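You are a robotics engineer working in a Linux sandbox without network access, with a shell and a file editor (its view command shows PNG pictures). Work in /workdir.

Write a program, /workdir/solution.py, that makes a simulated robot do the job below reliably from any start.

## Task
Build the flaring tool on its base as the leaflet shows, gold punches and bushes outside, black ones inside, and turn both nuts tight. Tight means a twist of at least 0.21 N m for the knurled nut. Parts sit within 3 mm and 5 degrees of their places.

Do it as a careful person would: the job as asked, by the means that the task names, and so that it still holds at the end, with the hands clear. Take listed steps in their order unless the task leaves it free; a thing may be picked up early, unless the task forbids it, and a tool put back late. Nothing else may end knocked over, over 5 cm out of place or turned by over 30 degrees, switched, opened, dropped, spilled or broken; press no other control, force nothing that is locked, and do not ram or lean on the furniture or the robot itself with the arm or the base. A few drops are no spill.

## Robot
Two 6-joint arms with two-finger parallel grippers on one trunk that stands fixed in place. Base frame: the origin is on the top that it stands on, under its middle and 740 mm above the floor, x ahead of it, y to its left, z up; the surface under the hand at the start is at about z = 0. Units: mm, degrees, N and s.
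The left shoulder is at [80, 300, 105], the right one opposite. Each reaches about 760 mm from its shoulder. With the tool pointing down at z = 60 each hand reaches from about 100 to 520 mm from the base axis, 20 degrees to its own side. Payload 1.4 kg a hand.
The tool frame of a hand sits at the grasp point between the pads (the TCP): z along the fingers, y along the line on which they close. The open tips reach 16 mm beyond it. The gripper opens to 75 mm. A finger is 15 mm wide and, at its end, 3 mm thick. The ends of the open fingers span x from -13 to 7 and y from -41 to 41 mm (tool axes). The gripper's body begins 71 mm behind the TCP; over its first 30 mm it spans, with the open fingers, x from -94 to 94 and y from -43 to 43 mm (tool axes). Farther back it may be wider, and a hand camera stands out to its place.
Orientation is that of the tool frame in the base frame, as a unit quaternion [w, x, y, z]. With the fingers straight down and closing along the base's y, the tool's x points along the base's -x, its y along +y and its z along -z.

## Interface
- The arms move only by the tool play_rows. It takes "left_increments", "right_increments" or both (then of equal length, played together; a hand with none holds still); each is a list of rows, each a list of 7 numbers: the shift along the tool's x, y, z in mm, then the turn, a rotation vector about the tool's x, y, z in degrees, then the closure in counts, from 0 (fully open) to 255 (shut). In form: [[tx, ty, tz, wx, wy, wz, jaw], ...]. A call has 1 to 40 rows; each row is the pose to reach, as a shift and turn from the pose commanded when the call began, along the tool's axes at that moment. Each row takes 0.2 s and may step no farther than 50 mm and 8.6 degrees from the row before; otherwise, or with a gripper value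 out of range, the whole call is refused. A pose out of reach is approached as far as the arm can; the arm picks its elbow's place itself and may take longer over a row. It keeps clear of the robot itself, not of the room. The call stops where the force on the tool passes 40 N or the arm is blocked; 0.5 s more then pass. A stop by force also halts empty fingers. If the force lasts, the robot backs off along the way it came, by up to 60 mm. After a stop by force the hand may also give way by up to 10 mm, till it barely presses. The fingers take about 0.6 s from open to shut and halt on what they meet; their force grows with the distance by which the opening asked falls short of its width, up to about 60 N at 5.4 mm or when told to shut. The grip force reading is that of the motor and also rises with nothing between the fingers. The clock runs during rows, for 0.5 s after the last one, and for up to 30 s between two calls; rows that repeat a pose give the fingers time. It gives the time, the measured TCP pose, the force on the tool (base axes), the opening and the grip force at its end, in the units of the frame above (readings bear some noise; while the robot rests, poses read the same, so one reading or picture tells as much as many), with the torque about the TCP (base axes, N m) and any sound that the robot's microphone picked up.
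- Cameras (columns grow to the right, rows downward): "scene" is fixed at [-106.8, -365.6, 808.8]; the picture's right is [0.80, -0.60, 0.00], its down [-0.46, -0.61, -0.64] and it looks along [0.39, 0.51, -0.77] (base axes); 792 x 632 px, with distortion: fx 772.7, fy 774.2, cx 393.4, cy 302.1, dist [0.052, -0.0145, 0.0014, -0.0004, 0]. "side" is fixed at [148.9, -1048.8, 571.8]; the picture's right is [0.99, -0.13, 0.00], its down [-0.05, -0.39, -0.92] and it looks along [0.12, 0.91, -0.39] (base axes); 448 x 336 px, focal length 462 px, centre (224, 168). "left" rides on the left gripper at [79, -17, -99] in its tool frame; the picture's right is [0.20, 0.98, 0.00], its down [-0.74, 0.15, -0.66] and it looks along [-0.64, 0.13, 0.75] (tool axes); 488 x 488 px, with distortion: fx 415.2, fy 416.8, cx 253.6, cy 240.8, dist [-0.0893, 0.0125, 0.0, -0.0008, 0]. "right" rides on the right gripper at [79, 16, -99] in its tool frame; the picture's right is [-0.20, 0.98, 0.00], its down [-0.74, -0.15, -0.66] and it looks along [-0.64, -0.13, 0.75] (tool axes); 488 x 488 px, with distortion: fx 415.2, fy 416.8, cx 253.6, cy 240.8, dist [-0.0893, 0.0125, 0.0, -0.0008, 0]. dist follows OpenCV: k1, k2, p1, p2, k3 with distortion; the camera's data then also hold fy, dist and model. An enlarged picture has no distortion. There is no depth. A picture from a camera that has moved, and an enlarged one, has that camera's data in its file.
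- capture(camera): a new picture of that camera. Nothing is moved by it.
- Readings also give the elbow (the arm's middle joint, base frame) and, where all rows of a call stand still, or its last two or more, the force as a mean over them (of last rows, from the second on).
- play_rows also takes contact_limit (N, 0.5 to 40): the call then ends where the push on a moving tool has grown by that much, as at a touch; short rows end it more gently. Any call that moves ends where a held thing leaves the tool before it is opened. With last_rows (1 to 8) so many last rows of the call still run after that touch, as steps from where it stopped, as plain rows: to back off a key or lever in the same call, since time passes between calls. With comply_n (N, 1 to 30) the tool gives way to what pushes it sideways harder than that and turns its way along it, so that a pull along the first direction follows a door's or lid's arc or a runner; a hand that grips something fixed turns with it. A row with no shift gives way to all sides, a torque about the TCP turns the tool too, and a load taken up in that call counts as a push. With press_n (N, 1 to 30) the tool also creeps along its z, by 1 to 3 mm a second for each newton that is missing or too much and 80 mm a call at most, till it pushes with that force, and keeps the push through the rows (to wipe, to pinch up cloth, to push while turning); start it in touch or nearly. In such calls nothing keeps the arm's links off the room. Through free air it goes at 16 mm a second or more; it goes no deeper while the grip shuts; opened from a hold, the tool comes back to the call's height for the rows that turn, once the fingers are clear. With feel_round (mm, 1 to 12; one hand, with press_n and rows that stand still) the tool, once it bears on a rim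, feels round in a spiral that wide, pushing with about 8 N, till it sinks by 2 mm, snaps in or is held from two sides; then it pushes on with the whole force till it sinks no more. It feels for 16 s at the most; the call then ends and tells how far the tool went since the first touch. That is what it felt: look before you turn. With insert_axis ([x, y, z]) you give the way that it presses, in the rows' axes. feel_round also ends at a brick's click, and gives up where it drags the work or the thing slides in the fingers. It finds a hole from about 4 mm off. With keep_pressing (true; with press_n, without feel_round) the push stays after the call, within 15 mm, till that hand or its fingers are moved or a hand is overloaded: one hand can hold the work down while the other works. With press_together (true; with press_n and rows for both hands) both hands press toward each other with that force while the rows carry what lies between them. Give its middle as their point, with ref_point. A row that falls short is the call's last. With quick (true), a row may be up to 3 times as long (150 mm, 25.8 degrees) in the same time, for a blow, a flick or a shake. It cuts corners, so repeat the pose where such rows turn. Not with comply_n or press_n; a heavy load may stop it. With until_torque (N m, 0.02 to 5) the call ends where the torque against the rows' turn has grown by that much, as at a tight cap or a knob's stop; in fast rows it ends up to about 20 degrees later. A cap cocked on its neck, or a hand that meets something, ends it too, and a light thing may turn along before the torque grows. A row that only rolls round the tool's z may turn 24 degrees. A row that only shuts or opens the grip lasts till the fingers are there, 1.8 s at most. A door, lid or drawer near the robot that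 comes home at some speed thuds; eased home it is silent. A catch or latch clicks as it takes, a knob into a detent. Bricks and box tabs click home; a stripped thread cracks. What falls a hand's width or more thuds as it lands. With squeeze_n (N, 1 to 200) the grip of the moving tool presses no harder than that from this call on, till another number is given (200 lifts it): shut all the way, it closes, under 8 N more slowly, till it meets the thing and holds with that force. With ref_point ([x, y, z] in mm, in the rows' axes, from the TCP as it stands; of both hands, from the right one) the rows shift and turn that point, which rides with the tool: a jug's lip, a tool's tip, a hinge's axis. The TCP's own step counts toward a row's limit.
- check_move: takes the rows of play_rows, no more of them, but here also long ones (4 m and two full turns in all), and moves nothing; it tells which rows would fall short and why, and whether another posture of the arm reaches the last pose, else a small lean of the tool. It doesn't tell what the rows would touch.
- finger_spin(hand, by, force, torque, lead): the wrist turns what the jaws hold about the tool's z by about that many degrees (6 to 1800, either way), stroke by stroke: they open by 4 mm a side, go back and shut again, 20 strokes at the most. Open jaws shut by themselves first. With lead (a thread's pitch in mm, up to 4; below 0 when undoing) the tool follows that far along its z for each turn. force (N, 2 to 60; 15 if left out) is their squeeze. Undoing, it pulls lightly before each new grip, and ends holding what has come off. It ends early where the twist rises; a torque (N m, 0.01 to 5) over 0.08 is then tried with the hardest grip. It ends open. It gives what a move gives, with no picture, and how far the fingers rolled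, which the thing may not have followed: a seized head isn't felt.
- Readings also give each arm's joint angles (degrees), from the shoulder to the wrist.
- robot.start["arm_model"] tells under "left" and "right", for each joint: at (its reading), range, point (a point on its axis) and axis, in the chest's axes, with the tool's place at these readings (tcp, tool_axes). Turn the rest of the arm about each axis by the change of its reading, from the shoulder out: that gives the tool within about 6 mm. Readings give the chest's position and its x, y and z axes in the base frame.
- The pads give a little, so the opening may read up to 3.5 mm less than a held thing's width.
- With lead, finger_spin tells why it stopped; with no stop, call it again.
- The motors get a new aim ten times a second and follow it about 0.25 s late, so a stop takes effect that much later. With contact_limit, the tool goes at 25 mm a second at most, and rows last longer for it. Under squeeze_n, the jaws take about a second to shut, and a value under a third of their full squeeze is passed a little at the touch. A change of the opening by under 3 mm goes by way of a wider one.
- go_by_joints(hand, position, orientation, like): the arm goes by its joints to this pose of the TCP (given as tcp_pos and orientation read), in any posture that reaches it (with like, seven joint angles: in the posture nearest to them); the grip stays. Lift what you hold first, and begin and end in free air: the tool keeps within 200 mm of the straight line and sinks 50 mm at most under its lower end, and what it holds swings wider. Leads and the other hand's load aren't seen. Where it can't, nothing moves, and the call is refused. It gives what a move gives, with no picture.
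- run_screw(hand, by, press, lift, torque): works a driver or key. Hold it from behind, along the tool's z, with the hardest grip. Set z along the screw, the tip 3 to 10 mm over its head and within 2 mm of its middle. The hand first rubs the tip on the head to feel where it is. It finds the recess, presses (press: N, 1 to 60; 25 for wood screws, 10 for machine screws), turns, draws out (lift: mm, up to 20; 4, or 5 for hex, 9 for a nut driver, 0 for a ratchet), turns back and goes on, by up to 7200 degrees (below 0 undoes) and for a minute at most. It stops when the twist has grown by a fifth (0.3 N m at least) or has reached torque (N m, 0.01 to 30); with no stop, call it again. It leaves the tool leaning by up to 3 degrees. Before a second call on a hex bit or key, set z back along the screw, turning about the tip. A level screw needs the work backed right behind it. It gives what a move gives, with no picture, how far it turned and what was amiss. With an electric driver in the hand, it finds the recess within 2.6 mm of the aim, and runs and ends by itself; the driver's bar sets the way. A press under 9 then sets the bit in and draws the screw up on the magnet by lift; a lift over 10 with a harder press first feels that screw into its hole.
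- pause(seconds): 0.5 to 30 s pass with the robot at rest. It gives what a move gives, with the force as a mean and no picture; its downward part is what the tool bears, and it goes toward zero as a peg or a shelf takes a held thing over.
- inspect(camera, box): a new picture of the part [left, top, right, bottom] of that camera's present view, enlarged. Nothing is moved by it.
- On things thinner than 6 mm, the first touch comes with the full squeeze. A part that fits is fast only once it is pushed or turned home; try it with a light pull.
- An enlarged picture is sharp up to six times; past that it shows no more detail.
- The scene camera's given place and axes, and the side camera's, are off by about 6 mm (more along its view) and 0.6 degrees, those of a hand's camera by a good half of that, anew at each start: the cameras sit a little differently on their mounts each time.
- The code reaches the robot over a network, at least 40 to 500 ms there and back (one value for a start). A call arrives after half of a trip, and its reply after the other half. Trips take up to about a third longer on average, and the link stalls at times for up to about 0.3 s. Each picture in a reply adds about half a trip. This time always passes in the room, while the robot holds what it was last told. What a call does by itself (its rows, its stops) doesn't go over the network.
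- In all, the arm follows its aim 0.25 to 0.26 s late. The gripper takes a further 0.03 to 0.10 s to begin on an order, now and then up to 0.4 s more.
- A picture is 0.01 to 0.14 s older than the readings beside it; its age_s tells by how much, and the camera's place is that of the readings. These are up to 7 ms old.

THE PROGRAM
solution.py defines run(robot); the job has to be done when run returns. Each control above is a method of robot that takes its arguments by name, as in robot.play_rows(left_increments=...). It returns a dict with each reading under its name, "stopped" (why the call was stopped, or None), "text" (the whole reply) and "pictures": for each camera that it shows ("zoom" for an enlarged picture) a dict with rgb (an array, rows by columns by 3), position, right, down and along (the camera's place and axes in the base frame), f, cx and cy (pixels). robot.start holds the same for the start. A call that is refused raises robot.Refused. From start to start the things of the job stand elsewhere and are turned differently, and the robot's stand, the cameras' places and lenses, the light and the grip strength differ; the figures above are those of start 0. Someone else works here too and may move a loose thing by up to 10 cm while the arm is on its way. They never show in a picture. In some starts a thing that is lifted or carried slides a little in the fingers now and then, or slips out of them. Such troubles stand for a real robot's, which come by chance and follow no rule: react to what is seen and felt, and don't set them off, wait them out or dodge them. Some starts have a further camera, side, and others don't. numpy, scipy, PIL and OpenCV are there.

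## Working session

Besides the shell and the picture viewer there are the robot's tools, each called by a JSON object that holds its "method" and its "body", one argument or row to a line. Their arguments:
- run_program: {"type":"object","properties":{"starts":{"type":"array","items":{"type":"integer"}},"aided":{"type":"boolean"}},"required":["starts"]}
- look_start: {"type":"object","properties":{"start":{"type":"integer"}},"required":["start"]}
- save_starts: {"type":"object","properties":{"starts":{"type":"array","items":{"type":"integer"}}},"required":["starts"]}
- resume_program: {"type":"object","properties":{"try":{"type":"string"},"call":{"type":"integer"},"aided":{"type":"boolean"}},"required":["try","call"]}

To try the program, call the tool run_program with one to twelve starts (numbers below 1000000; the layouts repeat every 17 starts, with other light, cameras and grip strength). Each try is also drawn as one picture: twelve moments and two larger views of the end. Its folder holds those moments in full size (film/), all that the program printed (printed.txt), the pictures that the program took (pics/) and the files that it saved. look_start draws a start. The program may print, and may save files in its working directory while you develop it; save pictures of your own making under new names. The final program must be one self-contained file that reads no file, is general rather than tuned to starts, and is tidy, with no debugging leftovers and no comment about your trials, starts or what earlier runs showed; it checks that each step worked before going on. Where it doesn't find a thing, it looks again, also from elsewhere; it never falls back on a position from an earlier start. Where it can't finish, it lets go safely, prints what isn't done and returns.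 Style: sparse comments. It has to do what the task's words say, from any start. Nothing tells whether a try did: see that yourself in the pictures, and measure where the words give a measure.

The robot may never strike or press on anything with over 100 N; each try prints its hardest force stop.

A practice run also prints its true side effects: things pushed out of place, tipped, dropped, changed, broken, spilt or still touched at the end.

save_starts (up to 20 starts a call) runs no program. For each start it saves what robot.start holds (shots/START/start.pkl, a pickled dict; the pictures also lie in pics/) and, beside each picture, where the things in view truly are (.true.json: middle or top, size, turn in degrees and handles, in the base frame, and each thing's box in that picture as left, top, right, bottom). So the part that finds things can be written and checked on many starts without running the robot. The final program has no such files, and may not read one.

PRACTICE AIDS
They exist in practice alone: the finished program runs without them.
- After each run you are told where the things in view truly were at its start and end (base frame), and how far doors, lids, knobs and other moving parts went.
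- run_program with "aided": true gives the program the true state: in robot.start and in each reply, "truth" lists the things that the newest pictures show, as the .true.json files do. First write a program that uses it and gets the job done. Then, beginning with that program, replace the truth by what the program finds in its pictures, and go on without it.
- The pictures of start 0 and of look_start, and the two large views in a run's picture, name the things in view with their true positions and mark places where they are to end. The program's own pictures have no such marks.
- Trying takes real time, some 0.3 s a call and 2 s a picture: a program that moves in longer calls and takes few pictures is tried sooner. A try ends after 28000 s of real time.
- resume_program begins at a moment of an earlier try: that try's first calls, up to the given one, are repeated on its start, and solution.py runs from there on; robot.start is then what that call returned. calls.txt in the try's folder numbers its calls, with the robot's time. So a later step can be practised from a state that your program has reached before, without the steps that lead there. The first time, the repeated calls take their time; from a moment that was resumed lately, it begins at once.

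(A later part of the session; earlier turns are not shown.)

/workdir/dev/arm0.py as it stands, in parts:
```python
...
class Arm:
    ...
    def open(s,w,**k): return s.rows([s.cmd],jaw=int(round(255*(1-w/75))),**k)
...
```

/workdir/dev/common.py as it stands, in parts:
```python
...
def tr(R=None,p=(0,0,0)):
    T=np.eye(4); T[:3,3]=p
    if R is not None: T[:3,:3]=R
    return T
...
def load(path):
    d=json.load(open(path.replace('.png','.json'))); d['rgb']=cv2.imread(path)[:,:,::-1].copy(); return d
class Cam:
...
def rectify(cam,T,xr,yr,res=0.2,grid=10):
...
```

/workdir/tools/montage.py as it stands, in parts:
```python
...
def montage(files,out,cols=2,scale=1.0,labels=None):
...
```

```bash
cd /workdir; cat dev/common.py dev/kin0.py dev/arm0.py dev/edge0.py
```

```text
import numpy as np, cv2, json, pickle, glob, os
from scipy.spatial.transform import Rotation as Rot
def q2R(q): return Rot.from_quat([q[1],q[2],q[3],q[0]]).as_matrix()
def R2q(R):
    x,y,z,w=Rot.from_matrix(R).as_quat(); return [float(w),float(x),float(y),float(z)]
def rv(v): return Rot.from_rotvec(np.radians(v)).as_matrix()
def tr(R=None,p=(0,0,0)):
    T=np.eye(4); T[:3,3]=p
    if R is not None: T[:3,:3]=R
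    return T
DOWN=np.diag([-1.,1,-1])
def load(path):
    d=json.load(open(path.replace('.png','.json'))); d['rgb']=cv2.imread(path)[:,:,::-1].copy(); return d
class Cam:
    def __init__(s,p):
        R=np.array([p['right'],p['down'],p['along']],float).T
        u,_,vt=np.linalg.svd(R); s.T=tr(u@vt,p['position'])
        s.f=np.array([p['f'],p.get('fy',p['f'])]); s.c=np.array([p['cx'],p['cy']])
        s.d=np.array(p['dist'],float) if 'dist' in p else None
        s.rgb=p['rgb']
    def proj_cam(s,X):
        x=X[...,:2]/X[...,2:3]
        if s.d is not None:
            k1,k2,p1,p2,k3=s.d; r2=(x**2).sum(-1); a,b=x[...,0],x[...,1]
            k=1+r2*(k1+r2*(k2+r2*k3))
            x=np.stack([a*k+2*p1*a*b+p2*(r2+2*a*a),b*k+p1*(r2+2*b*b)+2*p2*a*b],-1)
        return x*s.f+s.c
    def proj(s,P):
        return s.proj_cam((np.asarray(P,float)-s.T[:3,3])@s.T[:3,:3])
    def ray(s,uv):
        uv=np.asarray(uv,float); x=(uv-s.c)/s.f
        if s.d is not None:
            for _ in range(8):
                x=x-(s.proj_cam(np.concatenate([x,np.ones_like(x[...,:1])],-1))-uv)/s.f
        return np.concatenate([x,np.ones_like(x[...,:1])],-1)@s.T[:3,:3].T
    def hit(s,uv,z):
        d=s.ray(uv); return s.T[:3,3]+d*((z-s.T[2,3])/d[...,2:3])
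def rectify(cam,T,xr,yr,res=0.2,grid=10):
    xs=np.arange(xr[0],xr[1],res); ys=np.arange(yr[0],yr[1],res)
    X,Y=np.meshgrid(xs,ys); P=np.stack([X,Y,0*X],-1)@T[:3,:3].T+T[:3,3]
    uv=cam.proj(P).astype(np.float32)
    im=cv2.remap(cam.rgb[:,:,::-1],uv[...,0],uv[...,1],cv2.INTER_CUBIC)
    if grid:
        o=im.copy()
        for x in range(int(np.ceil(xr[0]/grid))*grid,int(xr[1]),grid):
            u=int(round((x-xr[0])/res)); cv2.line(o,(u,0),(u,len(ys)),(0,255,0) if x else (0,0,255),1); cv2.putText(im,str(x),(u+1,12),0,0.4,(0,255,255))
        for y in range(int(np.ceil(yr[0]/grid))*grid,int(yr[1]),grid):
            v=int(round((y-yr[0])/res)); cv2.line(o,(0,v),(len(xs),v),(0,255,0) if y else (0,0,255),1); cv2.putText(im,str(y),(1,v-1),0,0.4,(0,255,255))
        im=cv2.addWeighted(im,0.75,o,0.25,0)
    return im
from common import *
def rx(a): c,s=np.cos(a),np.sin(a); return np.array([[1,0,0],[0,c,-s],[0,s,c]])
def ry(a): c,s=np.cos(a),np.sin(a); return np.array([[c,0,s],[0,1,0],[-s,0,c]])
def rz(a): c,s=np.cos(a),np.sin(a); return np.array([[c,-s,0],[s,c,0],[0,0,1]])
G=np.array([20,264,252.24,13.76,74.2,44.5,166,105.0])
def angles(r,hand):
    q=np.array(r[hand+'_joint angles'],float)[[0,1,3,4,5,6]]; s=-1 if hand=='left' else 1
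    q[4]-=90; q[[0,4,5]]*=s; return np.radians(q)
def fk(q,hand,G=G,pts=False):
    o=np.array([60,300 if hand=='left' else -300,G[7]]); A=rz(q[0])
    S=o+A@[G[0],0,0]; E=S+A@ry(q[1])@[0,0,G[1]]; F=E+A@ry(q[1]+q[2]-np.radians(G[3]))@[0,0,G[2]]
    B=A@ry(q[1]+q[2]+q[3]); W=F+B@[0,0,G[4]]; R=B@rx(q[4])@rz(q[5])
    T=tr(R,W+R@[G[5],0,G[6]])
    return (T,o,S,E,F,W,A,B) if pts else T
def grav(q,hand):
    T,o,S,E,F,W,A,B=fk(q,hand,pts=True); H=W+T[:3,2]*70
    ms=[((S+E)/2,1.4),((E+F)/2,1.0),((F+W)/2,.8),(H,.8)]
    f=lambda p,ax,ms: sum(np.cross(c-p,[0,0,-9.81*m])@ax for c,m in ms)/1000
    return np.array([0,f(S,A[:,1],ms),f(E,A[:,1],ms[1:]),f(F,A[:,1],ms[2:]),f(W,B[:,0],ms[3:]),0])
from kin0 import *
G[:]=[20.1,263.7,252.1,13.73,73.4,44.0,166.3,105.0]
LO=np.radians([-148,-88,2,-88,-88,-118]); HI=np.radians([148,118,175,88,88,118])
def ik(T,hand):
    R=T[:3,:3]; W=T[:3,3]-R@[G[5],0,G[6]]-[60,300 if hand=='left' else -300,G[7]]
    q0=np.arctan2(W[1],W[0]); L=rz(q0).T@R; q4=-np.arcsin(L[1,2]); ph=np.arctan2(L[0,2],L[2,2])%(2*np.pi); q5=np.arctan2(L[1,0],L[1,1])
    dx=np.hypot(W[0],W[1])-G[0]-G[4]*np.sin(ph); dz=W[2]-G[4]*np.cos(ph); c=(dx*dx+dz*dz-G[1]**2-G[2]**2)/(2*G[1]*G[2])
    if abs(c)>1: return None
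    e=np.arccos(c); q1=np.arctan2(dx,dz)-np.arctan2(G[2]*np.sin(e),G[1]+G[2]*c); q2=e+np.radians(G[3])
    q=np.array([q0,q1,q2,ph-q1-q2,q4,q5])
    return q if (q>LO).all() and (q<HI).all() else None
def plog(D): return np.r_[D[:3,3],np.degrees(Rot.from_matrix(D[:3,:3]).as_rotvec())]
def pexp(x): return tr(rv(x[3:6]),x[:3])
inv=np.linalg.inv
def pose(p,yaw=0,pitch=0): return tr(rv([0,0,yaw])@rv([0,-pitch,0])@DOWN,p)
class Arm:
    def __init__(s,robot,hand):
        s.robot,s.hand=robot,hand; s.r=robot.start; s.cmd=s.read(); s.jaw=0
    def read(s): return tr(q2R(s.r[s.hand+'_orientation']),s.r[s.hand+'_tcp_pos'])
    def show(s,tag):
        r=s.r;h=s.hand; print(tag,'t',r['time_s'],r[h+'_tcp_pos'],'err',np.round(plog(inv(s.cmd)@s.read()),1),'F',r.get(h+'_mean force',r[h+'_contact_force']),'M',r[h+'_moment'],'w',r[h+'_width'],r[h+'_finger_force'],r['stopped'],{k:v for k,v in r.items() if k not in s.robot.start and 'mean force' not in k and 'allow a turn' not in k})
    def rows(s,poses,jaw=None,**k):
        if jaw is not None: s.jaw=jaw
        for i in range(0,len(poses),40):
            P=poses[i:i+40]
            s.r=s.robot.play_rows(**{s.hand+'_increments':[[float(v) for v in plog(inv(s.cmd)@T)]+[s.jaw] for T in P]},**k)
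            s.cmd=s.read() if s.r['stopped'] or 'press_n' in k else P[-1]
            if s.r['stopped']: break
        return s.r
    def line(s,T,step=40,hold=0,**k):
        d=plog(inv(s.cmd)@T); n=int(max(np.linalg.norm(d[:3])/step,np.linalg.norm(d[3:])/8))+1
        return s.rows([s.cmd@pexp(d*(i+1)/n) for i in range(n)]+[T]*hold,**k)
    def go(s,T):
        s.r=s.robot.go_by_joints(hand=s.hand,position=[float(v) for v in T[:3,3]],orientation=R2q(T[:3,:3])); s.cmd=T
    def open(s,w,**k): return s.rows([s.cmd],jaw=int(round(255*(1-w/75))),**k)
    def swing(s,T,hold=0,**k):
        a,b=ik(s.cmd,s.hand),ik(T,s.hand); P=[fk(a+(b-a)*t,s.hand) for t in np.linspace(0,1,30)]
        d=np.array([plog(inv(A)@B) for A,B in zip(P,P[1:])])
        n=int(29*max(np.linalg.norm(d[:,:3],axis=1).max()/45,np.linalg.norm(d[:,3:],axis=1).max()/8))+1
        return s.rows([fk(a+(b-a)*(i+1)/n,s.hand) for i in range(n)]+[T]*hold,**k)
from common import *
def lathe(x,y,prof): return ('lathe',x,y,np.array(prof,float))
def box(hx,hy,z0,z1): return ('box',hx,hy,z0,z1)
def hole(x,y,r,z,c=1.0): return ('hole',x,y,np.array([(r,z-c-3),(r,z-c),(r+c,z),(r+c+1,z)][::-1],float))
def contour(model,C,step):
    P,Tg,ID=[],[],[]
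    def add(p,t): P.append(p); Tg.append(np.broadcast_to(t,p.shape)); ID.append(np.full(len(p),len(ID)))
    def line(a,b):
        a,b=np.array(a,float),np.array(b,float); L=np.linalg.norm(b-a); n=max(int(L/step),1)
        add(a+(b-a)*((np.arange(n)+.5)/n)[:,None],(b-a)/L)
    for s in model:
        if s[0]=='box':
            _,hx,hy,z0,z1=s; lo,hi=np.array([-hx,-hy,z0]),np.array([hx,hy,z1])
            for k in range(3):
                i,j=(k+1)%3,(k+2)%3
                for si in (0,1):
                    for sj in (0,1):
                        a=lo.copy(); a[i]=(lo,hi)[si][i]; a[j]=(lo,hi)[sj][j]; b=a.copy(); b[k]=hi[k]
                        if (C[i]-a[i])*(2*si-1)>0 or (C[j]-a[j])*(2*sj-1)>0: line(a,b)
        else:
            kind,x,y,pr=s; d=np.diff(pr,axis=0); nr=np.stack([d[:,1],-d[:,0]],1); nr/=np.linalg.norm(nr,axis=1)[:,None]
            for k in range(1,len(pr)-1):
                r,z=pr[k]; n=max(int(2*np.pi*r/step),12); a=np.arange(n)*2*np.pi/n
                e=np.stack([np.cos(a),np.sin(a),0*a],1); p=e*r+[x,y,z]; v=C-p; v/=np.linalg.norm(v,axis=1)[:,None]
                f=[(v*e).sum(1)*m[0]+v[:,2]*m[1]>0.02 for m in nr[k-1:k+1]]
                convex=d[k-1,0]*d[k,1]-d[k-1,1]*d[k,0]>0
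                ok=f[0]|f[1] if convex else f[0]&f[1]
                if kind=='hole' and k==2: ok=f[0]
                if ok.any(): add(p[ok],np.stack([-e[ok,1],e[ok,0],0*a[ok]],1))
            if kind=='lathe':
                D=np.hypot(C[0]-x,C[1]-y); a0=np.arctan2(C[1]-y,C[0]-x)
                for (r,z),(r2,z2) in zip(pr[:-1],pr[1:]):
                    if r==r2 and z2-z>2 and D>r:
                        for sg in (-1,1):
                            a=a0+sg*np.arccos(r/D); q=[x+r*np.cos(a),y+r*np.sin(a)]; line(q+[z],q+[z2])
    return np.concatenate(P),np.concatenate(Tg),np.concatenate(ID)
def hidden(model,P,C,shrink=0.5):
    out=np.zeros(len(P),bool); D=C-P; D=np.where(abs(D)<1e-9,1e-9,D)
    def slab(k,a,b):
        t0,t1=(a-P[:,k])/D[:,k],(b-P[:,k])/D[:,k]; return np.minimum(t0,t1),np.maximum(t0,t1)
    for s in model:
        if s[0]=='box':
            _,hx,hy,z0,z1=s; t=[slab(0,-hx+shrink,hx-shrink),slab(1,-hy+shrink,hy-shrink),slab(2,z0+shrink,z1-1.6)]
            out|=np.maximum(np.max([a for a,b in t],0),0)<np.minimum(np.min([b for a,b in t],0),1)
        elif s[0]=='lathe':
            _,x,y,pr=s; o=P[:,:2]-[x,y]; A=(D[:,:2]**2).sum(1); B=(o*D[:,:2]).sum(1)/A; Q=(o**2).sum(1)/A
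            for (r,z),(r2,z2) in zip(pr[:-1],pr[1:]):
                if r==r2 and z2-z>2:
                    w=B*B-Q+(r-shrink)**2/A; q=np.sqrt(np.maximum(w,0)); a,b=slab(2,z+shrink,z2-shrink)
                    out|=(w>0)&(np.maximum(np.maximum(-B-q,a),0)<np.minimum(np.minimum(-B+q,b),1))
    return out
def prep(cam):
    if not hasattr(cam,'im'):
        cam.im=cv2.GaussianBlur(np.sqrt(cam.rgb.astype(np.float32)+8)*16,(0,0),0.7)
    return cam.im
def samples(cam,model,T,px=4,mask=None):
    C=(cam.T[:3,3]-T[:3,3])@T[:3,:3]
    dist=np.linalg.norm(C); P,Tg,ID=contour(model,C,px*dist/cam.f[0])
    ok=~hidden(model,P,C); P,Tg,ID=P[ok],Tg[ok],ID[ok]
    W=P@T[:3,:3].T+T[:3,3]; X=(W-cam.T[:3,3])@cam.T[:3,:3]; uv=cam.proj(W); t=cam.proj(W+0.05*Tg@T[:3,:3].T)-uv
    n=np.stack([-t[:,1],t[:,0]],1)/np.maximum(np.linalg.norm(t,axis=1),1e-9)[:,None]
    h,w=cam.rgb.shape[:2]; ok=(uv>3).all(1)&(uv<[w-4,h-4]).all(1)&(X[:,2]>20)&(np.abs(X[:,:2]).max(1)<X[:,2])
    if mask is not None: ok[ok]&=mask[uv[ok,1].astype(int),uv[ok,0].astype(int)]==0
    return P[ok],uv[ok],n[ok],ID[ok]
def profiles(cam,uv,n,L):
    s=np.arange(-L-1,L+1.01,0.5); t=np.stack([n[:,1],-n[:,0]],1); acc=0
    for k in (-1.5,0,1.5):
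        g=(uv[:,None]+s[None,:,None]*n[:,None]+k*t[:,None]).astype(np.float32)
        acc=acc+cv2.remap(prep(cam),g[...,0],g[...,1],cv2.INTER_LINEAR,borderMode=cv2.BORDER_REPLICATE)/3
    G=np.sqrt(((acc[:,2:]-acc[:,:-2])**2).mean(2))
    return s[1:-1],G
def shift_search(cam,uv,n,L):
    im=cv2.GaussianBlur(prep(cam),(0,0),1.2); gx=cv2.Sobel(im,-1,1,0)/8; gy=cv2.Sobel(im,-1,0,1)/8
    h,w=im.shape[:2]; S=np.zeros((2*L+1,2*L+1),np.float32)
    b=np.round(np.arctan2(n[:,1],n[:,0])/np.pi*8).astype(int)%8; p=np.round(uv).astype(int)
    mag=np.sqrt((gx**2+gy**2).mean(2))
    for k in range(8):
        a=k*np.pi/8; g=((gx*np.cos(a)+gy*np.sin(a))**2).mean(2)/(mag**2+9); g=np.pad(g*g,L)
        for u,v in p[b==k]: S+=g[v:v+2*L+1,u:u+2*L+1]
    v,u=np.unravel_index(S.argmax(),S.shape); return np.array([u-L,v-L]),S.max()/len(p)
def fit(cam,model,T,sig=(20,20,20,5,5,5),L=0,mask=None,stages=(8,5,3,2,1.5,1.2)):
    T0=T.copy(); Wp=np.diag(1/np.r_[sig[:3],np.radians(sig[3:])]**2)
    if L:
        P,uv,n,ID=samples(cam,model,T,5,mask); d,sc=shift_search(cam,uv,n,L)
        c=(P@T[:3,:3].T+T[:3,3]).mean(0); a=cam.ray(cam.proj(c)); b=cam.ray(cam.proj(c)+d)
        ax=np.cross(a,b)/np.linalg.norm(a)/np.linalg.norm(b); R=Rot.from_rotvec(ax).as_matrix(); o=cam.T[:3,3]
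        T=tr(R,o-R@o)@T
    for w in stages:
        P,uv,n,ID=samples(cam,model,T,4,mask); s,G=profiles(cam,uv,n,np.ceil(w)+1)
        m=G[:,1:-1]; pk=(m>=G[:,:-2])&(m>G[:,2:])&(m>2.0)
        off=s[1:-1]+0.25*(G[:,:-2]-G[:,2:])/np.minimum(G[:,:-2]-2*m+G[:,2:],-1e-6)
        q=np.where(pk,m/(m+6),0); r=np.zeros(len(P))
        for it in range(4):
            W=P@T[:3,:3].T+T[:3,3]; now=cam.proj(W); r=((now-uv)*n).sum(1)
            J=np.stack([((cam.proj(W+0.01*(T[:3,k] if k<3 else np.cross(T[:3,k-3],W-T[:3,3])/100))-now)*n).sum(1)/(0.01 if k<3 else 1e-4) for k in range(6)],1)
            e=off-r[:,None]; lk=q*np.exp(-0.5*(e/(0.5*w))**2); k=lk.argmax(1); i=np.arange(len(P)); wt=lk[i,k]; e=e[i,k]
            D=np.linalg.inv(T0)@T; x=np.r_[D[:3,3],Rot.from_matrix(D[:3,:3]).as_rotvec()]
            H=(J*wt[:,None]).T@J/4; dx=np.linalg.solve(H+Wp,J.T@(wt*e)/4-Wp@x)
            T=T@tr(Rot.from_rotvec(dx[3:]).as_matrix(),dx[:3])
    return T,dict(H=H,uv=now,n=n,wt=wt,e=e,ID=ID,good=(wt>0.15).mean())
def draw(cam,info,scale=2):
    im=cv2.resize(cam.rgb[:,:,::-1],None,fx=scale,fy=scale,interpolation=cv2.INTER_CUBIC)
    for p,w in zip(info['uv'],info['wt']):
        q=(p+.5)*scale-.5; cv2.circle(im,(int(round(q[0])),int(round(q[1]))),1,(0,255,0) if w>.15 else (0,0,255),-1)
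    return im
def peg(r,z0,z1,c=0.8): return [(0,z0),(r,z0),(r,z1-c),(r-c,z1),(0,z1)]
def board():
    m=[box(104,104,0,35)]
    for j,y in enumerate((-78,-26,26,78)):
        m.append(lathe(-78,y,peg(7,35,45))); m.append(hole(-26,y,4.2,35))
        if j in (0,3):
            m.append(hole(26,y,5.2,35)); m.append(lathe(78,y,peg(16,35,47,0.01)))
        else:
            m.append(lathe(26,y,peg(14,35,45))); m.append(hole(26,y,7.2,45)); m.append(lathe(78,y,peg(12.5,35,73,0.01))); m.append(hole(78,y,7.5,73,0.01))
    return m
```

View /workdir/start0/pics/000_scene.png

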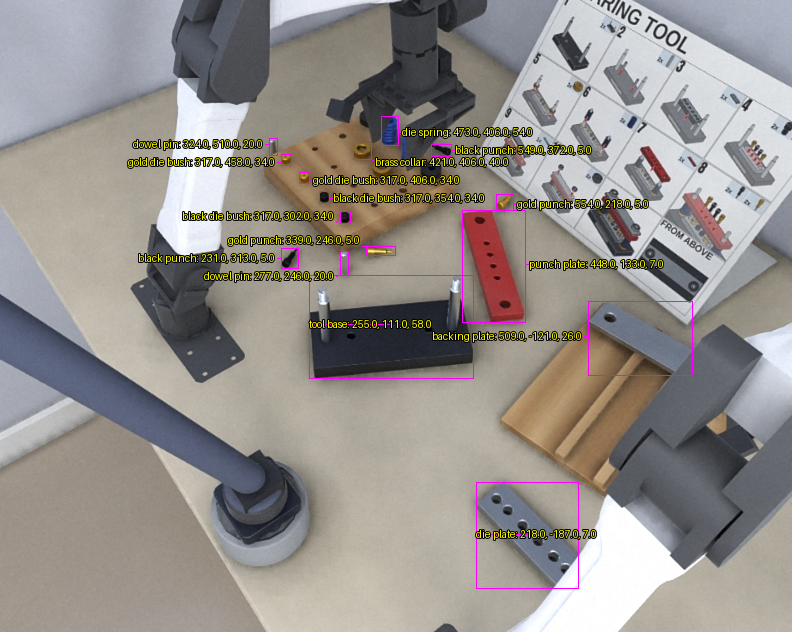

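```bash
cd /workdir; cat runs/011_start7/calls.txt | cut -c1-400; ls runs/011_start7 runs/011_start7/film; cat runs/011_start7/printed.txt | head -20; ls viz
```

```text
1 1.0 s play_rows
2 3.5 s play_rows
3 6.4 s play_rows
4 7.5 s play_rows
runs/011_start7:
calls.txt
film
film.png
pics
printed.txt
solution.py

runs/011_start7/film:
00_0s.png
01_0s.png
02_0s.png
03_6s.png
04_6s.png
05_6s.png
06_6s.png
07_6s.png
08_6s.png
09_8s.png
10_8s.png
11_8s.png
[140.  25.  65.  70.   0.   0.]
[-140.   25.   65.   70.    0.    0.]
Traceback (most recent call last):
  File "solution.py", line 24, in run
    a.swing(fk(np.r_[q0[0],np.radians([0,85,75,0,0])],a.hand))
    ~~~~~~~^^^^^^^^^^^^^^^^^^^^^^^^^^^^^^^^^^^^^^^^^^^^^^^^^^^
  File "/workdir/dev/arm0.py", line 37, in swing
    a,b=ik(s.cmd,s.hand),ik(T,s.hand); P=[fk(a+(b-a)*t,s.hand) for t in np.linspace(0,1,30)]
                                                ~^~
TypeError: unsupported operand type(s) for -: 'float' and 'NoneType'
m1.png
m2.png
m3.png
m4.png
```

```bash
cd /workdir; python -c "
import sys; sys.path.insert(0,'tools')
from montage import montage
montage(['runs/011_start7/film/00_0s.png','runs/011_start7/film/03_6s.png','runs/011_start7/film/09_8s.png','runs/011_start0/film/11_'+[f for f in __import__('os').listdir('runs/011_start0/film') if f.startswith('11_')][0][3:]],'viz/m1.png',2,0.7)
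"; cat tools/montage.py; for i in 0 1 2 3 4 5 6 7 8; do cat runs/011_start$i/calls.txt | tr '\n' ' '; echo; done
```

```text
import sys,cv2,numpy as np
def montage(files,out,cols=2,scale=1.0,labels=None):
    ims=[cv2.imread(f) if isinstance(f,str) else f for f in files]
    ims=[cv2.resize(i,None,fx=scale,fy=scale,interpolation=cv2.INTER_CUBIC if scale>1 else cv2.INTER_AREA) for i in ims]
    h=max(i.shape[0] for i in ims);w=max(i.shape[1] for i in ims)
    rows=(len(ims)+cols-1)//cols
    M=np.zeros((rows*h,cols*w,3),np.uint8)
    for k,i in enumerate(ims):
        i=i.copy()
        lab=labels[k] if labels else (files[k][-28:] if isinstance(files[k],str) else str(k))
        cv2.putText(i,lab,(4,16),0,0.5,(0,255,255),1)
        M[k//cols*h:k//cols*h+i.shape[0],k%cols*w:k%cols*w+i.shape[1]]=i
    cv2.imwrite(out,M)
if __name__=='__main__':
    montage(sys.argv[4:],sys.argv[1],int(sys.argv[2]),float(sys.argv[3]))
1 1.1 s play_rows 
1 0.9 s play_rows 
1 0.8 s play_rows 2 3.0 s play_rows 3 4.7 s play_rows 4 5.5 s play_rows 
1 0.9 s play_rows 2 3.1 s play_rows 3 6.3 s play_rows 4 7.2 s play_rows 
1 1.0 s play_rows 
1 0.9 s play_rows 2 2.2 s play_rows 3 5.3 s play_rows 4 6.2 s play_rows 
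1 0.8 s play_rows 
1 1.0 s play_rows 2 3.5 s play_rows 3 6.4 s play_rows 4 7.5 s play_rows 
1 0.9 s play_rows 
```

View /workdir/viz/m1.png

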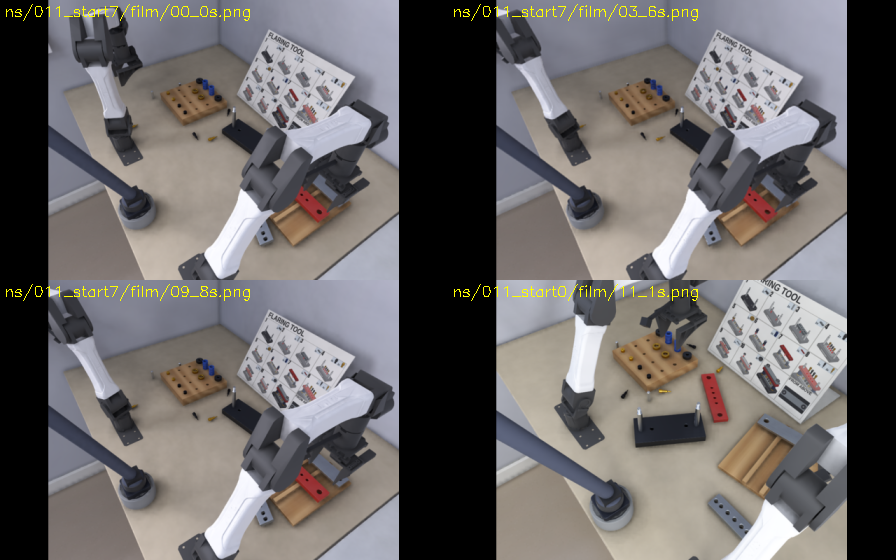

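```bash
cd /workdir; cat > /tmp/a.py <<'E'
import sys; sys.path[:0]=['dev','tools']
from common import *
from montage import montage
ims=[]
for s in range(17):
    st=pickle.load(open(f'shots/{s}/start.pkl','rb')); c=Cam(st['pictures']['scene'])
    T=tr(np.array([[0,-1,0],[-1,0,0],[0,0,-1.]]))
    ims.append(rectify(c,T,(-900,1000),(-1000,300),res=4,grid=100))
montage(ims[:9],'viz/m1.png',3,1.0); montage(ims[9:],'viz/m2.png',3,1.0,labels=[str(i) for i in range(9,17)])
E
python /tmp/a.py
```

```text
(no output)
```

View /workdir/viz/m1.png

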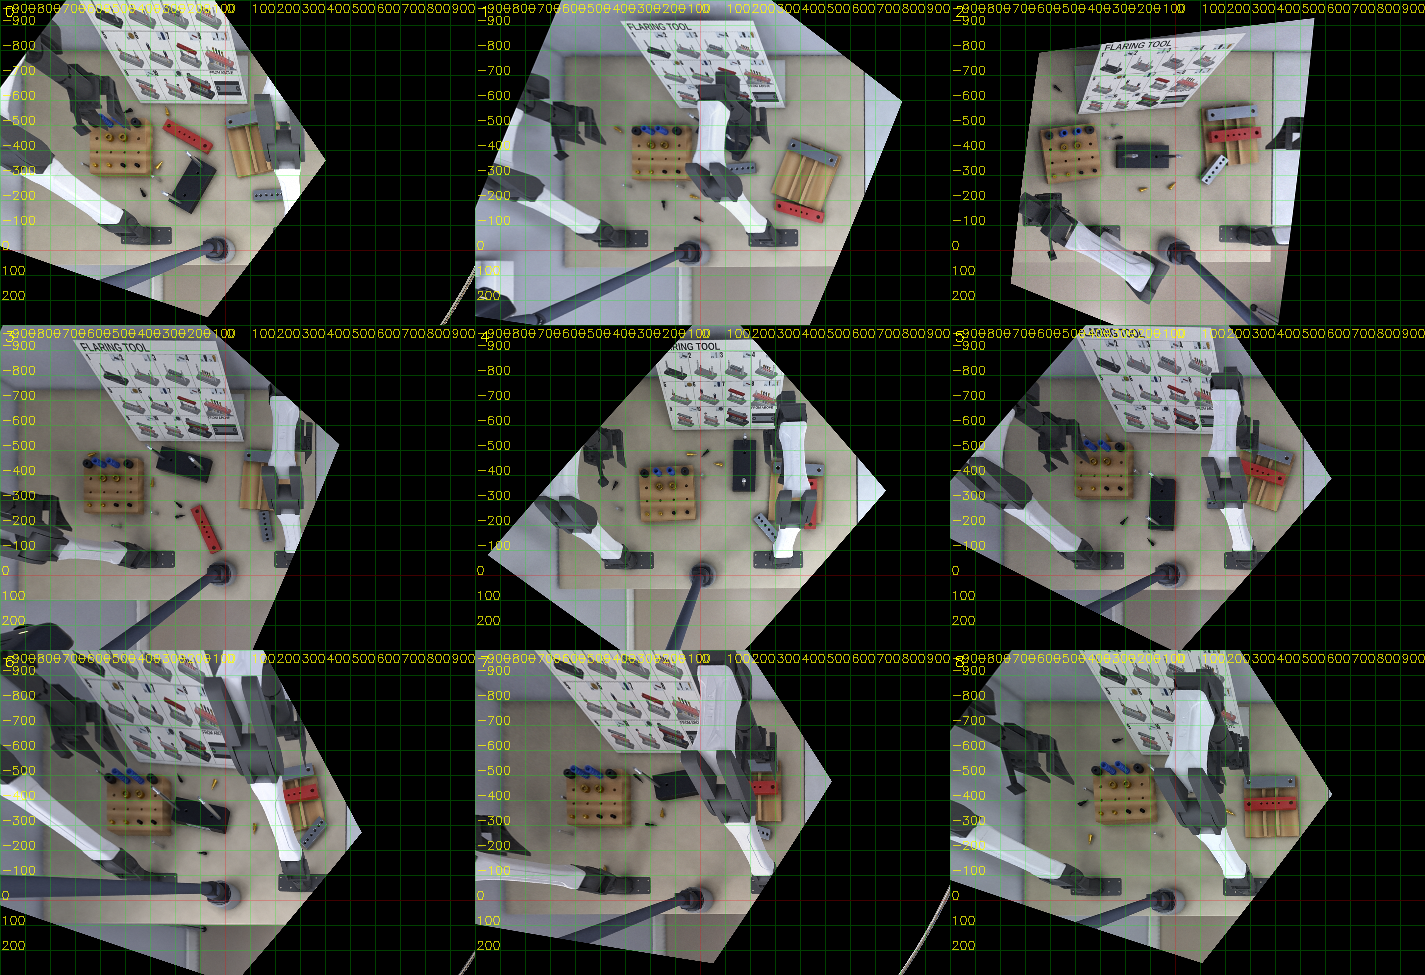

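View /workdir/viz/m2.png

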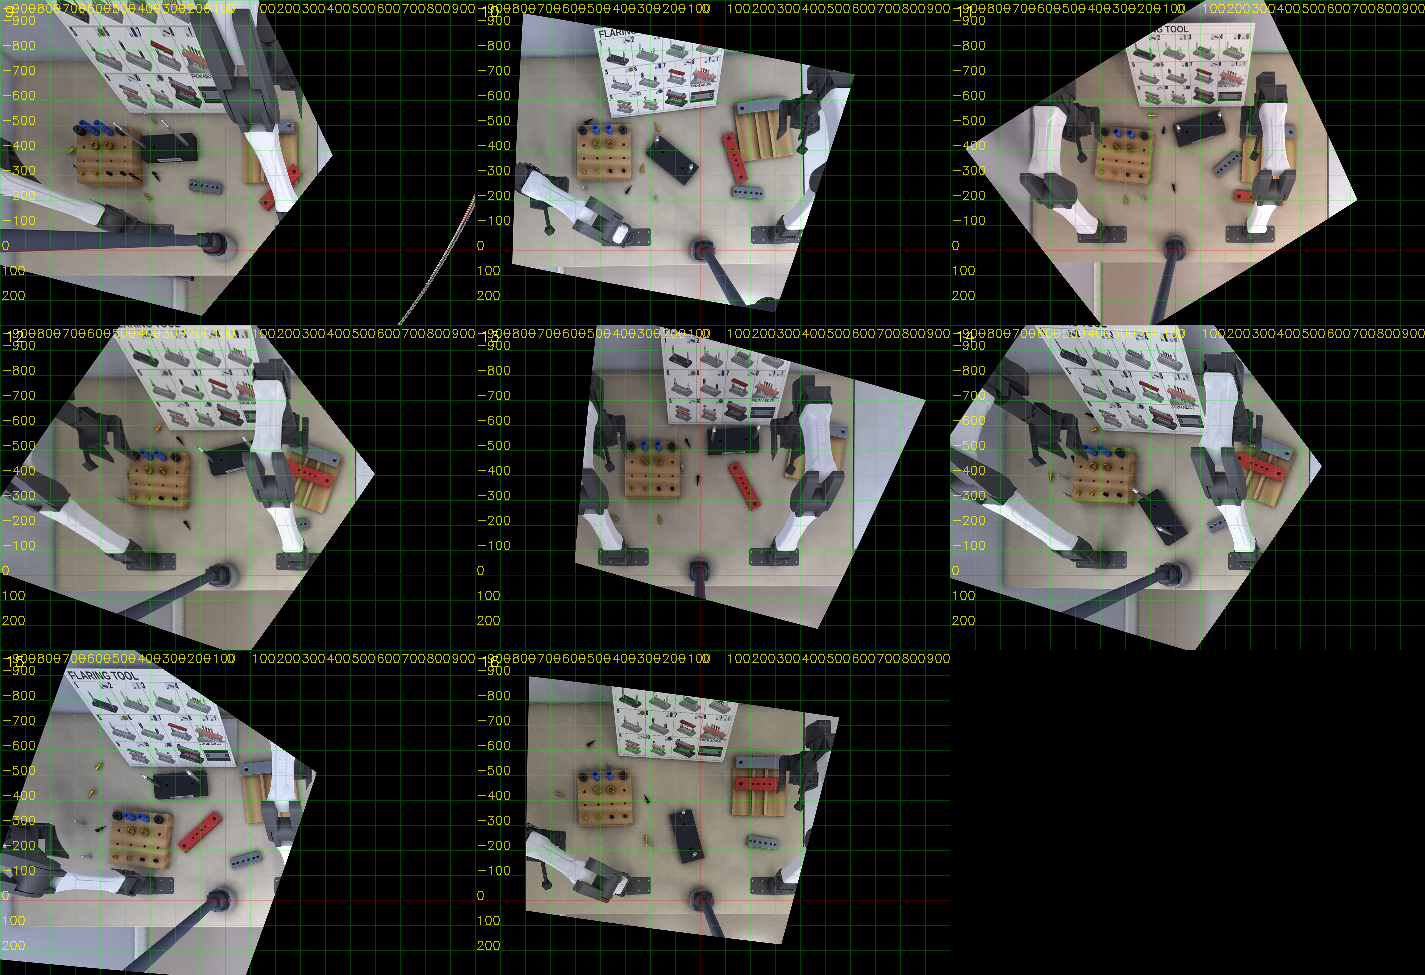

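```bash
cd /workdir
python - <<'E'
import pickle,numpy as np
L=pickle.load(open('runs/006_start10/log.pkl','rb'))
for t,r,p in L[:30]:
    if t.startswith('f'): print(t,r['left_width'],{k:v for k,v in p.items() if k!='rgb'})
print([l[0] for l in L])
st=pickle.load(open('shots/3/start.pkl','rb'))
print(st.keys()); print({k:v for k,v in st['pictures']['left'].items() if k!='rgb'}, st['left_tcp_pos'],st['left_orientation'])
for s in range(17):
    st=pickle.load(open(f'shots/{s}/start.pkl','rb')); print(s,st['left_tcp_pos'],st['right_tcp_pos'],np.round(st['pictures']['scene']['position']),round(st['pictures']['scene']['f']),'side' in st['pictures'])
E
```

```text
fl 75.0 {'position': array([140. , 545.7, 199.8]), 'right': array([-0.662 ,  0.7495, -0.0024]), 'down': array([0.5643, 0.5005, 0.6566]), 'along': array([ 0.4933,  0.4334, -0.7543]), 'f': 415.2, 'cx': 253.6, 'cy': 240.8, 'fy': 416.8, 'dist': array([-0.0893,  0.0125,  0.    , -0.0008,  0.    ]), 'model': 'radial', 'age_s': 0.041}
fl 75.0 {'position': array([140. , 545.7, 199.8]), 'right': array([-0.662 ,  0.7495, -0.0024]), 'down': array([0.5643, 0.5004, 0.6566]), 'along': array([ 0.4933,  0.4334, -0.7543]), 'f': 682.8, 'cx': 241.2, 'cy': 236.7, 'age_s': 0.021}
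fl 40.0 {'position': array([140. , 545.6, 199.6]), 'right': array([-0.6643,  0.7474, -0.0016]), 'down': array([0.5627, 0.5016, 0.6571]), 'along': array([ 0.492 ,  0.4356, -0.7538]), 'f': 415.2, 'cx': 253.6, 'cy': 240.8, 'fy': 416.8, 'dist': array([-0.0893,  0.0125,  0.    , -0.0008,  0.    ]), 'model': 'radial', 'age_s': 0.037}
fl 40.0 {'position': array([140. , 545.6, 199.5]), 'right': array([-0.6643,  0.7474, -0.0016]), 'down': array([0.5627, 0.5016, 0.6571]), 'along': array([ 0.4919,  0.4356, -0.7538]), 'f': 682.8, 'cx': 241.2, 'cy': 236.7, 'age_s': 0.047}
fl 12.0 {'position': array([140.1, 545.5, 199.6]), 'right': array([-0.6637,  0.748 , -0.0016]), 'down': array([0.5632, 0.5011, 0.6571]), 'along': array([ 0.4923,  0.4352, -0.7539]), 'f': 415.2, 'cx': 253.6, 'cy': 240.8, 'fy': 416.8, 'dist': array([-0.0893,  0.0125,  0.    , -0.0008,  0.    ]), 'model': 'radial', 'age_s': 0.035}
fl 12.0 {'position': array([140.1, 545.5, 199.6]), 'right': array([-0.6637,  0.748 , -0.0016]), 'down': array([0.5632, 0.5011, 0.6571]), 'along': array([ 0.4923,  0.4352, -0.7539]), 'f': 682.8, 'cx': 241.2, 'cy': 236.7, 'age_s': 0.039}
fl 0.0 {'position': array([140.1, 545.4, 199.2]), 'right': array([-0.6634,  0.7482, -0.0018]), 'down': array([0.5636, 0.5012, 0.6566]), 'along': array([ 0.4923,  0.4346, -0.7542]), 'f': 415.2, 'cx': 253.6, 'cy': 240.8, 'fy': 416.8, 'dist': array([-0.0893,  0.0125,  0.    , -0.0008,  0.    ]), 'model': 'radial', 'age_s': 0.041}
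fl 0.0 {'position': array([140.1, 545.4, 199.2]), 'right': array([-0.6634,  0.7482, -0.0018]), 'down': array([0.5636, 0.5013, 0.6566]), 'along': array([ 0.4922,  0.4345, -0.7543]), 'f': 682.8, 'cx': 241.2, 'cy': 236.7, 'age_s': 0.021}
fl 0.0 {'position': array([140.1, 545.4, 199.2]), 'right': array([-0.6634,  0.7482, -0.0019]), 'down': array([0.5636, 0.5013, 0.6566]), 'along': array([ 0.4922,  0.4345, -0.7543]), 'f': 2458.5, 'cx': 229.3, 'cy': 539.1, 'age_s': 0.025}
['fl', 'fl', 'fl', 'fl', 'fl', 'fl', 'fl', 'fl', 'fl', 'side', 'side', 'side', 'side', 'touch', 'touch', 'touch', 'post', 'post', 'post']
dict_keys(['stopped', 'text', 'time_s', 'left_tcp_pos', 'left_orientation', 'left_contact_force', 'left_moment', 'left_width', 'left_finger_force', 'left_joint angles', 'left_elbow', 'right_tcp_pos', 'right_orientation', 'right_contact_force', 'right_moment', 'right_width', 'right_finger_force', 'right_joint angles', 'right_elbow', 'chest position', 'chest axes', 'pictures', 'arm_model'])
{'position': array([ 80.1, 521.6, 232.4]), 'right': array([-0.2069,  0.9784,  0.006 ]), 'down': array([0.74  , 0.1525, 0.6551]), 'along': array([ 0.64  ,  0.1399, -0.7556]), 'f': 415.2, 'cx': 253.6, 'cy': 240.8, 'fy': 416.8, 'dist': array([-0.0893,  0.0125,  0.    , -0.0008,  0.    ]), 'model': 'radial', 'age_s': 0.044} [158.2, 539.1, 132.3] [-0.003, -0.003, 1.0, 0.003]
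0 [396.7, 297.5, 131.8] [398.8, -297.2, 130.9] [-107. -366.  809.] 773 True
1 [398.8, 297.2, 131.9] [398.3, -297.5, 131.0] [ -25. -830. 1247.] 820 True
2 [159.0, 540.1, 131.7] [397.8, -297.3, 130.9] [341. 673. 950.] 726 True
3 [158.2, 539.1, 132.3] [399.1, -297.2, 130.9] [  -7. -389.  971.] 668 True
4 [398.3, 297.2, 135.5] [399.4, -297.8, 130.9] [  87. -167. 1076.] 681 True
5 [399.1, 297.3, 120.7] [399.7, -297.6, 131.0] [ -81. -450. 1015.] 798 True
6 [398.1, 297.5, 132.7] [398.8, -297.3, 131.0] [-229. -521.  749.] 721 True
7 [158.1, 539.8, 126.6] [399.1, -297.6, 130.9] [ -43. -522.  762.] 646 True
8 [397.3, 297.9, 132.8] [397.8, -297.6, 131.3] [ -54. -545.  826.] 709 True
9 [159.0, 539.9, 138.4] [398.8, -297.5, 130.9] [-208. -492.  703.] 695 True
10 [158.4, 539.0, 131.7] [398.9, -297.3, 131.1] [   7.  201. 1095.] 735 True
11 [398.9, 297.0, 131.3] [399.1, -297.9, 130.8] [ 125. -114. 1088.] 702 True
12 [398.4, 297.2, 131.6] [399.6, -297.2, 130.8] [ -65. -482.  934.] 756 True
13 [398.6, 297.4, 132.9] [397.7, -297.7, 131.0] [ -31.    7. 1079.] 767 True
14 [398.6, 297.0, 120.3] [399.5, -297.4, 130.9] [ -56. -501.  909.] 733 True
15 [158.3, 539.2, 132.6] [399.5, -297.8, 131.4] [  32. -394.  978.] 816 True
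16 [158.7, 539.9, 132.4] [398.6, -297.2, 130.9] [  61.  168. 1111.] 784 True
```

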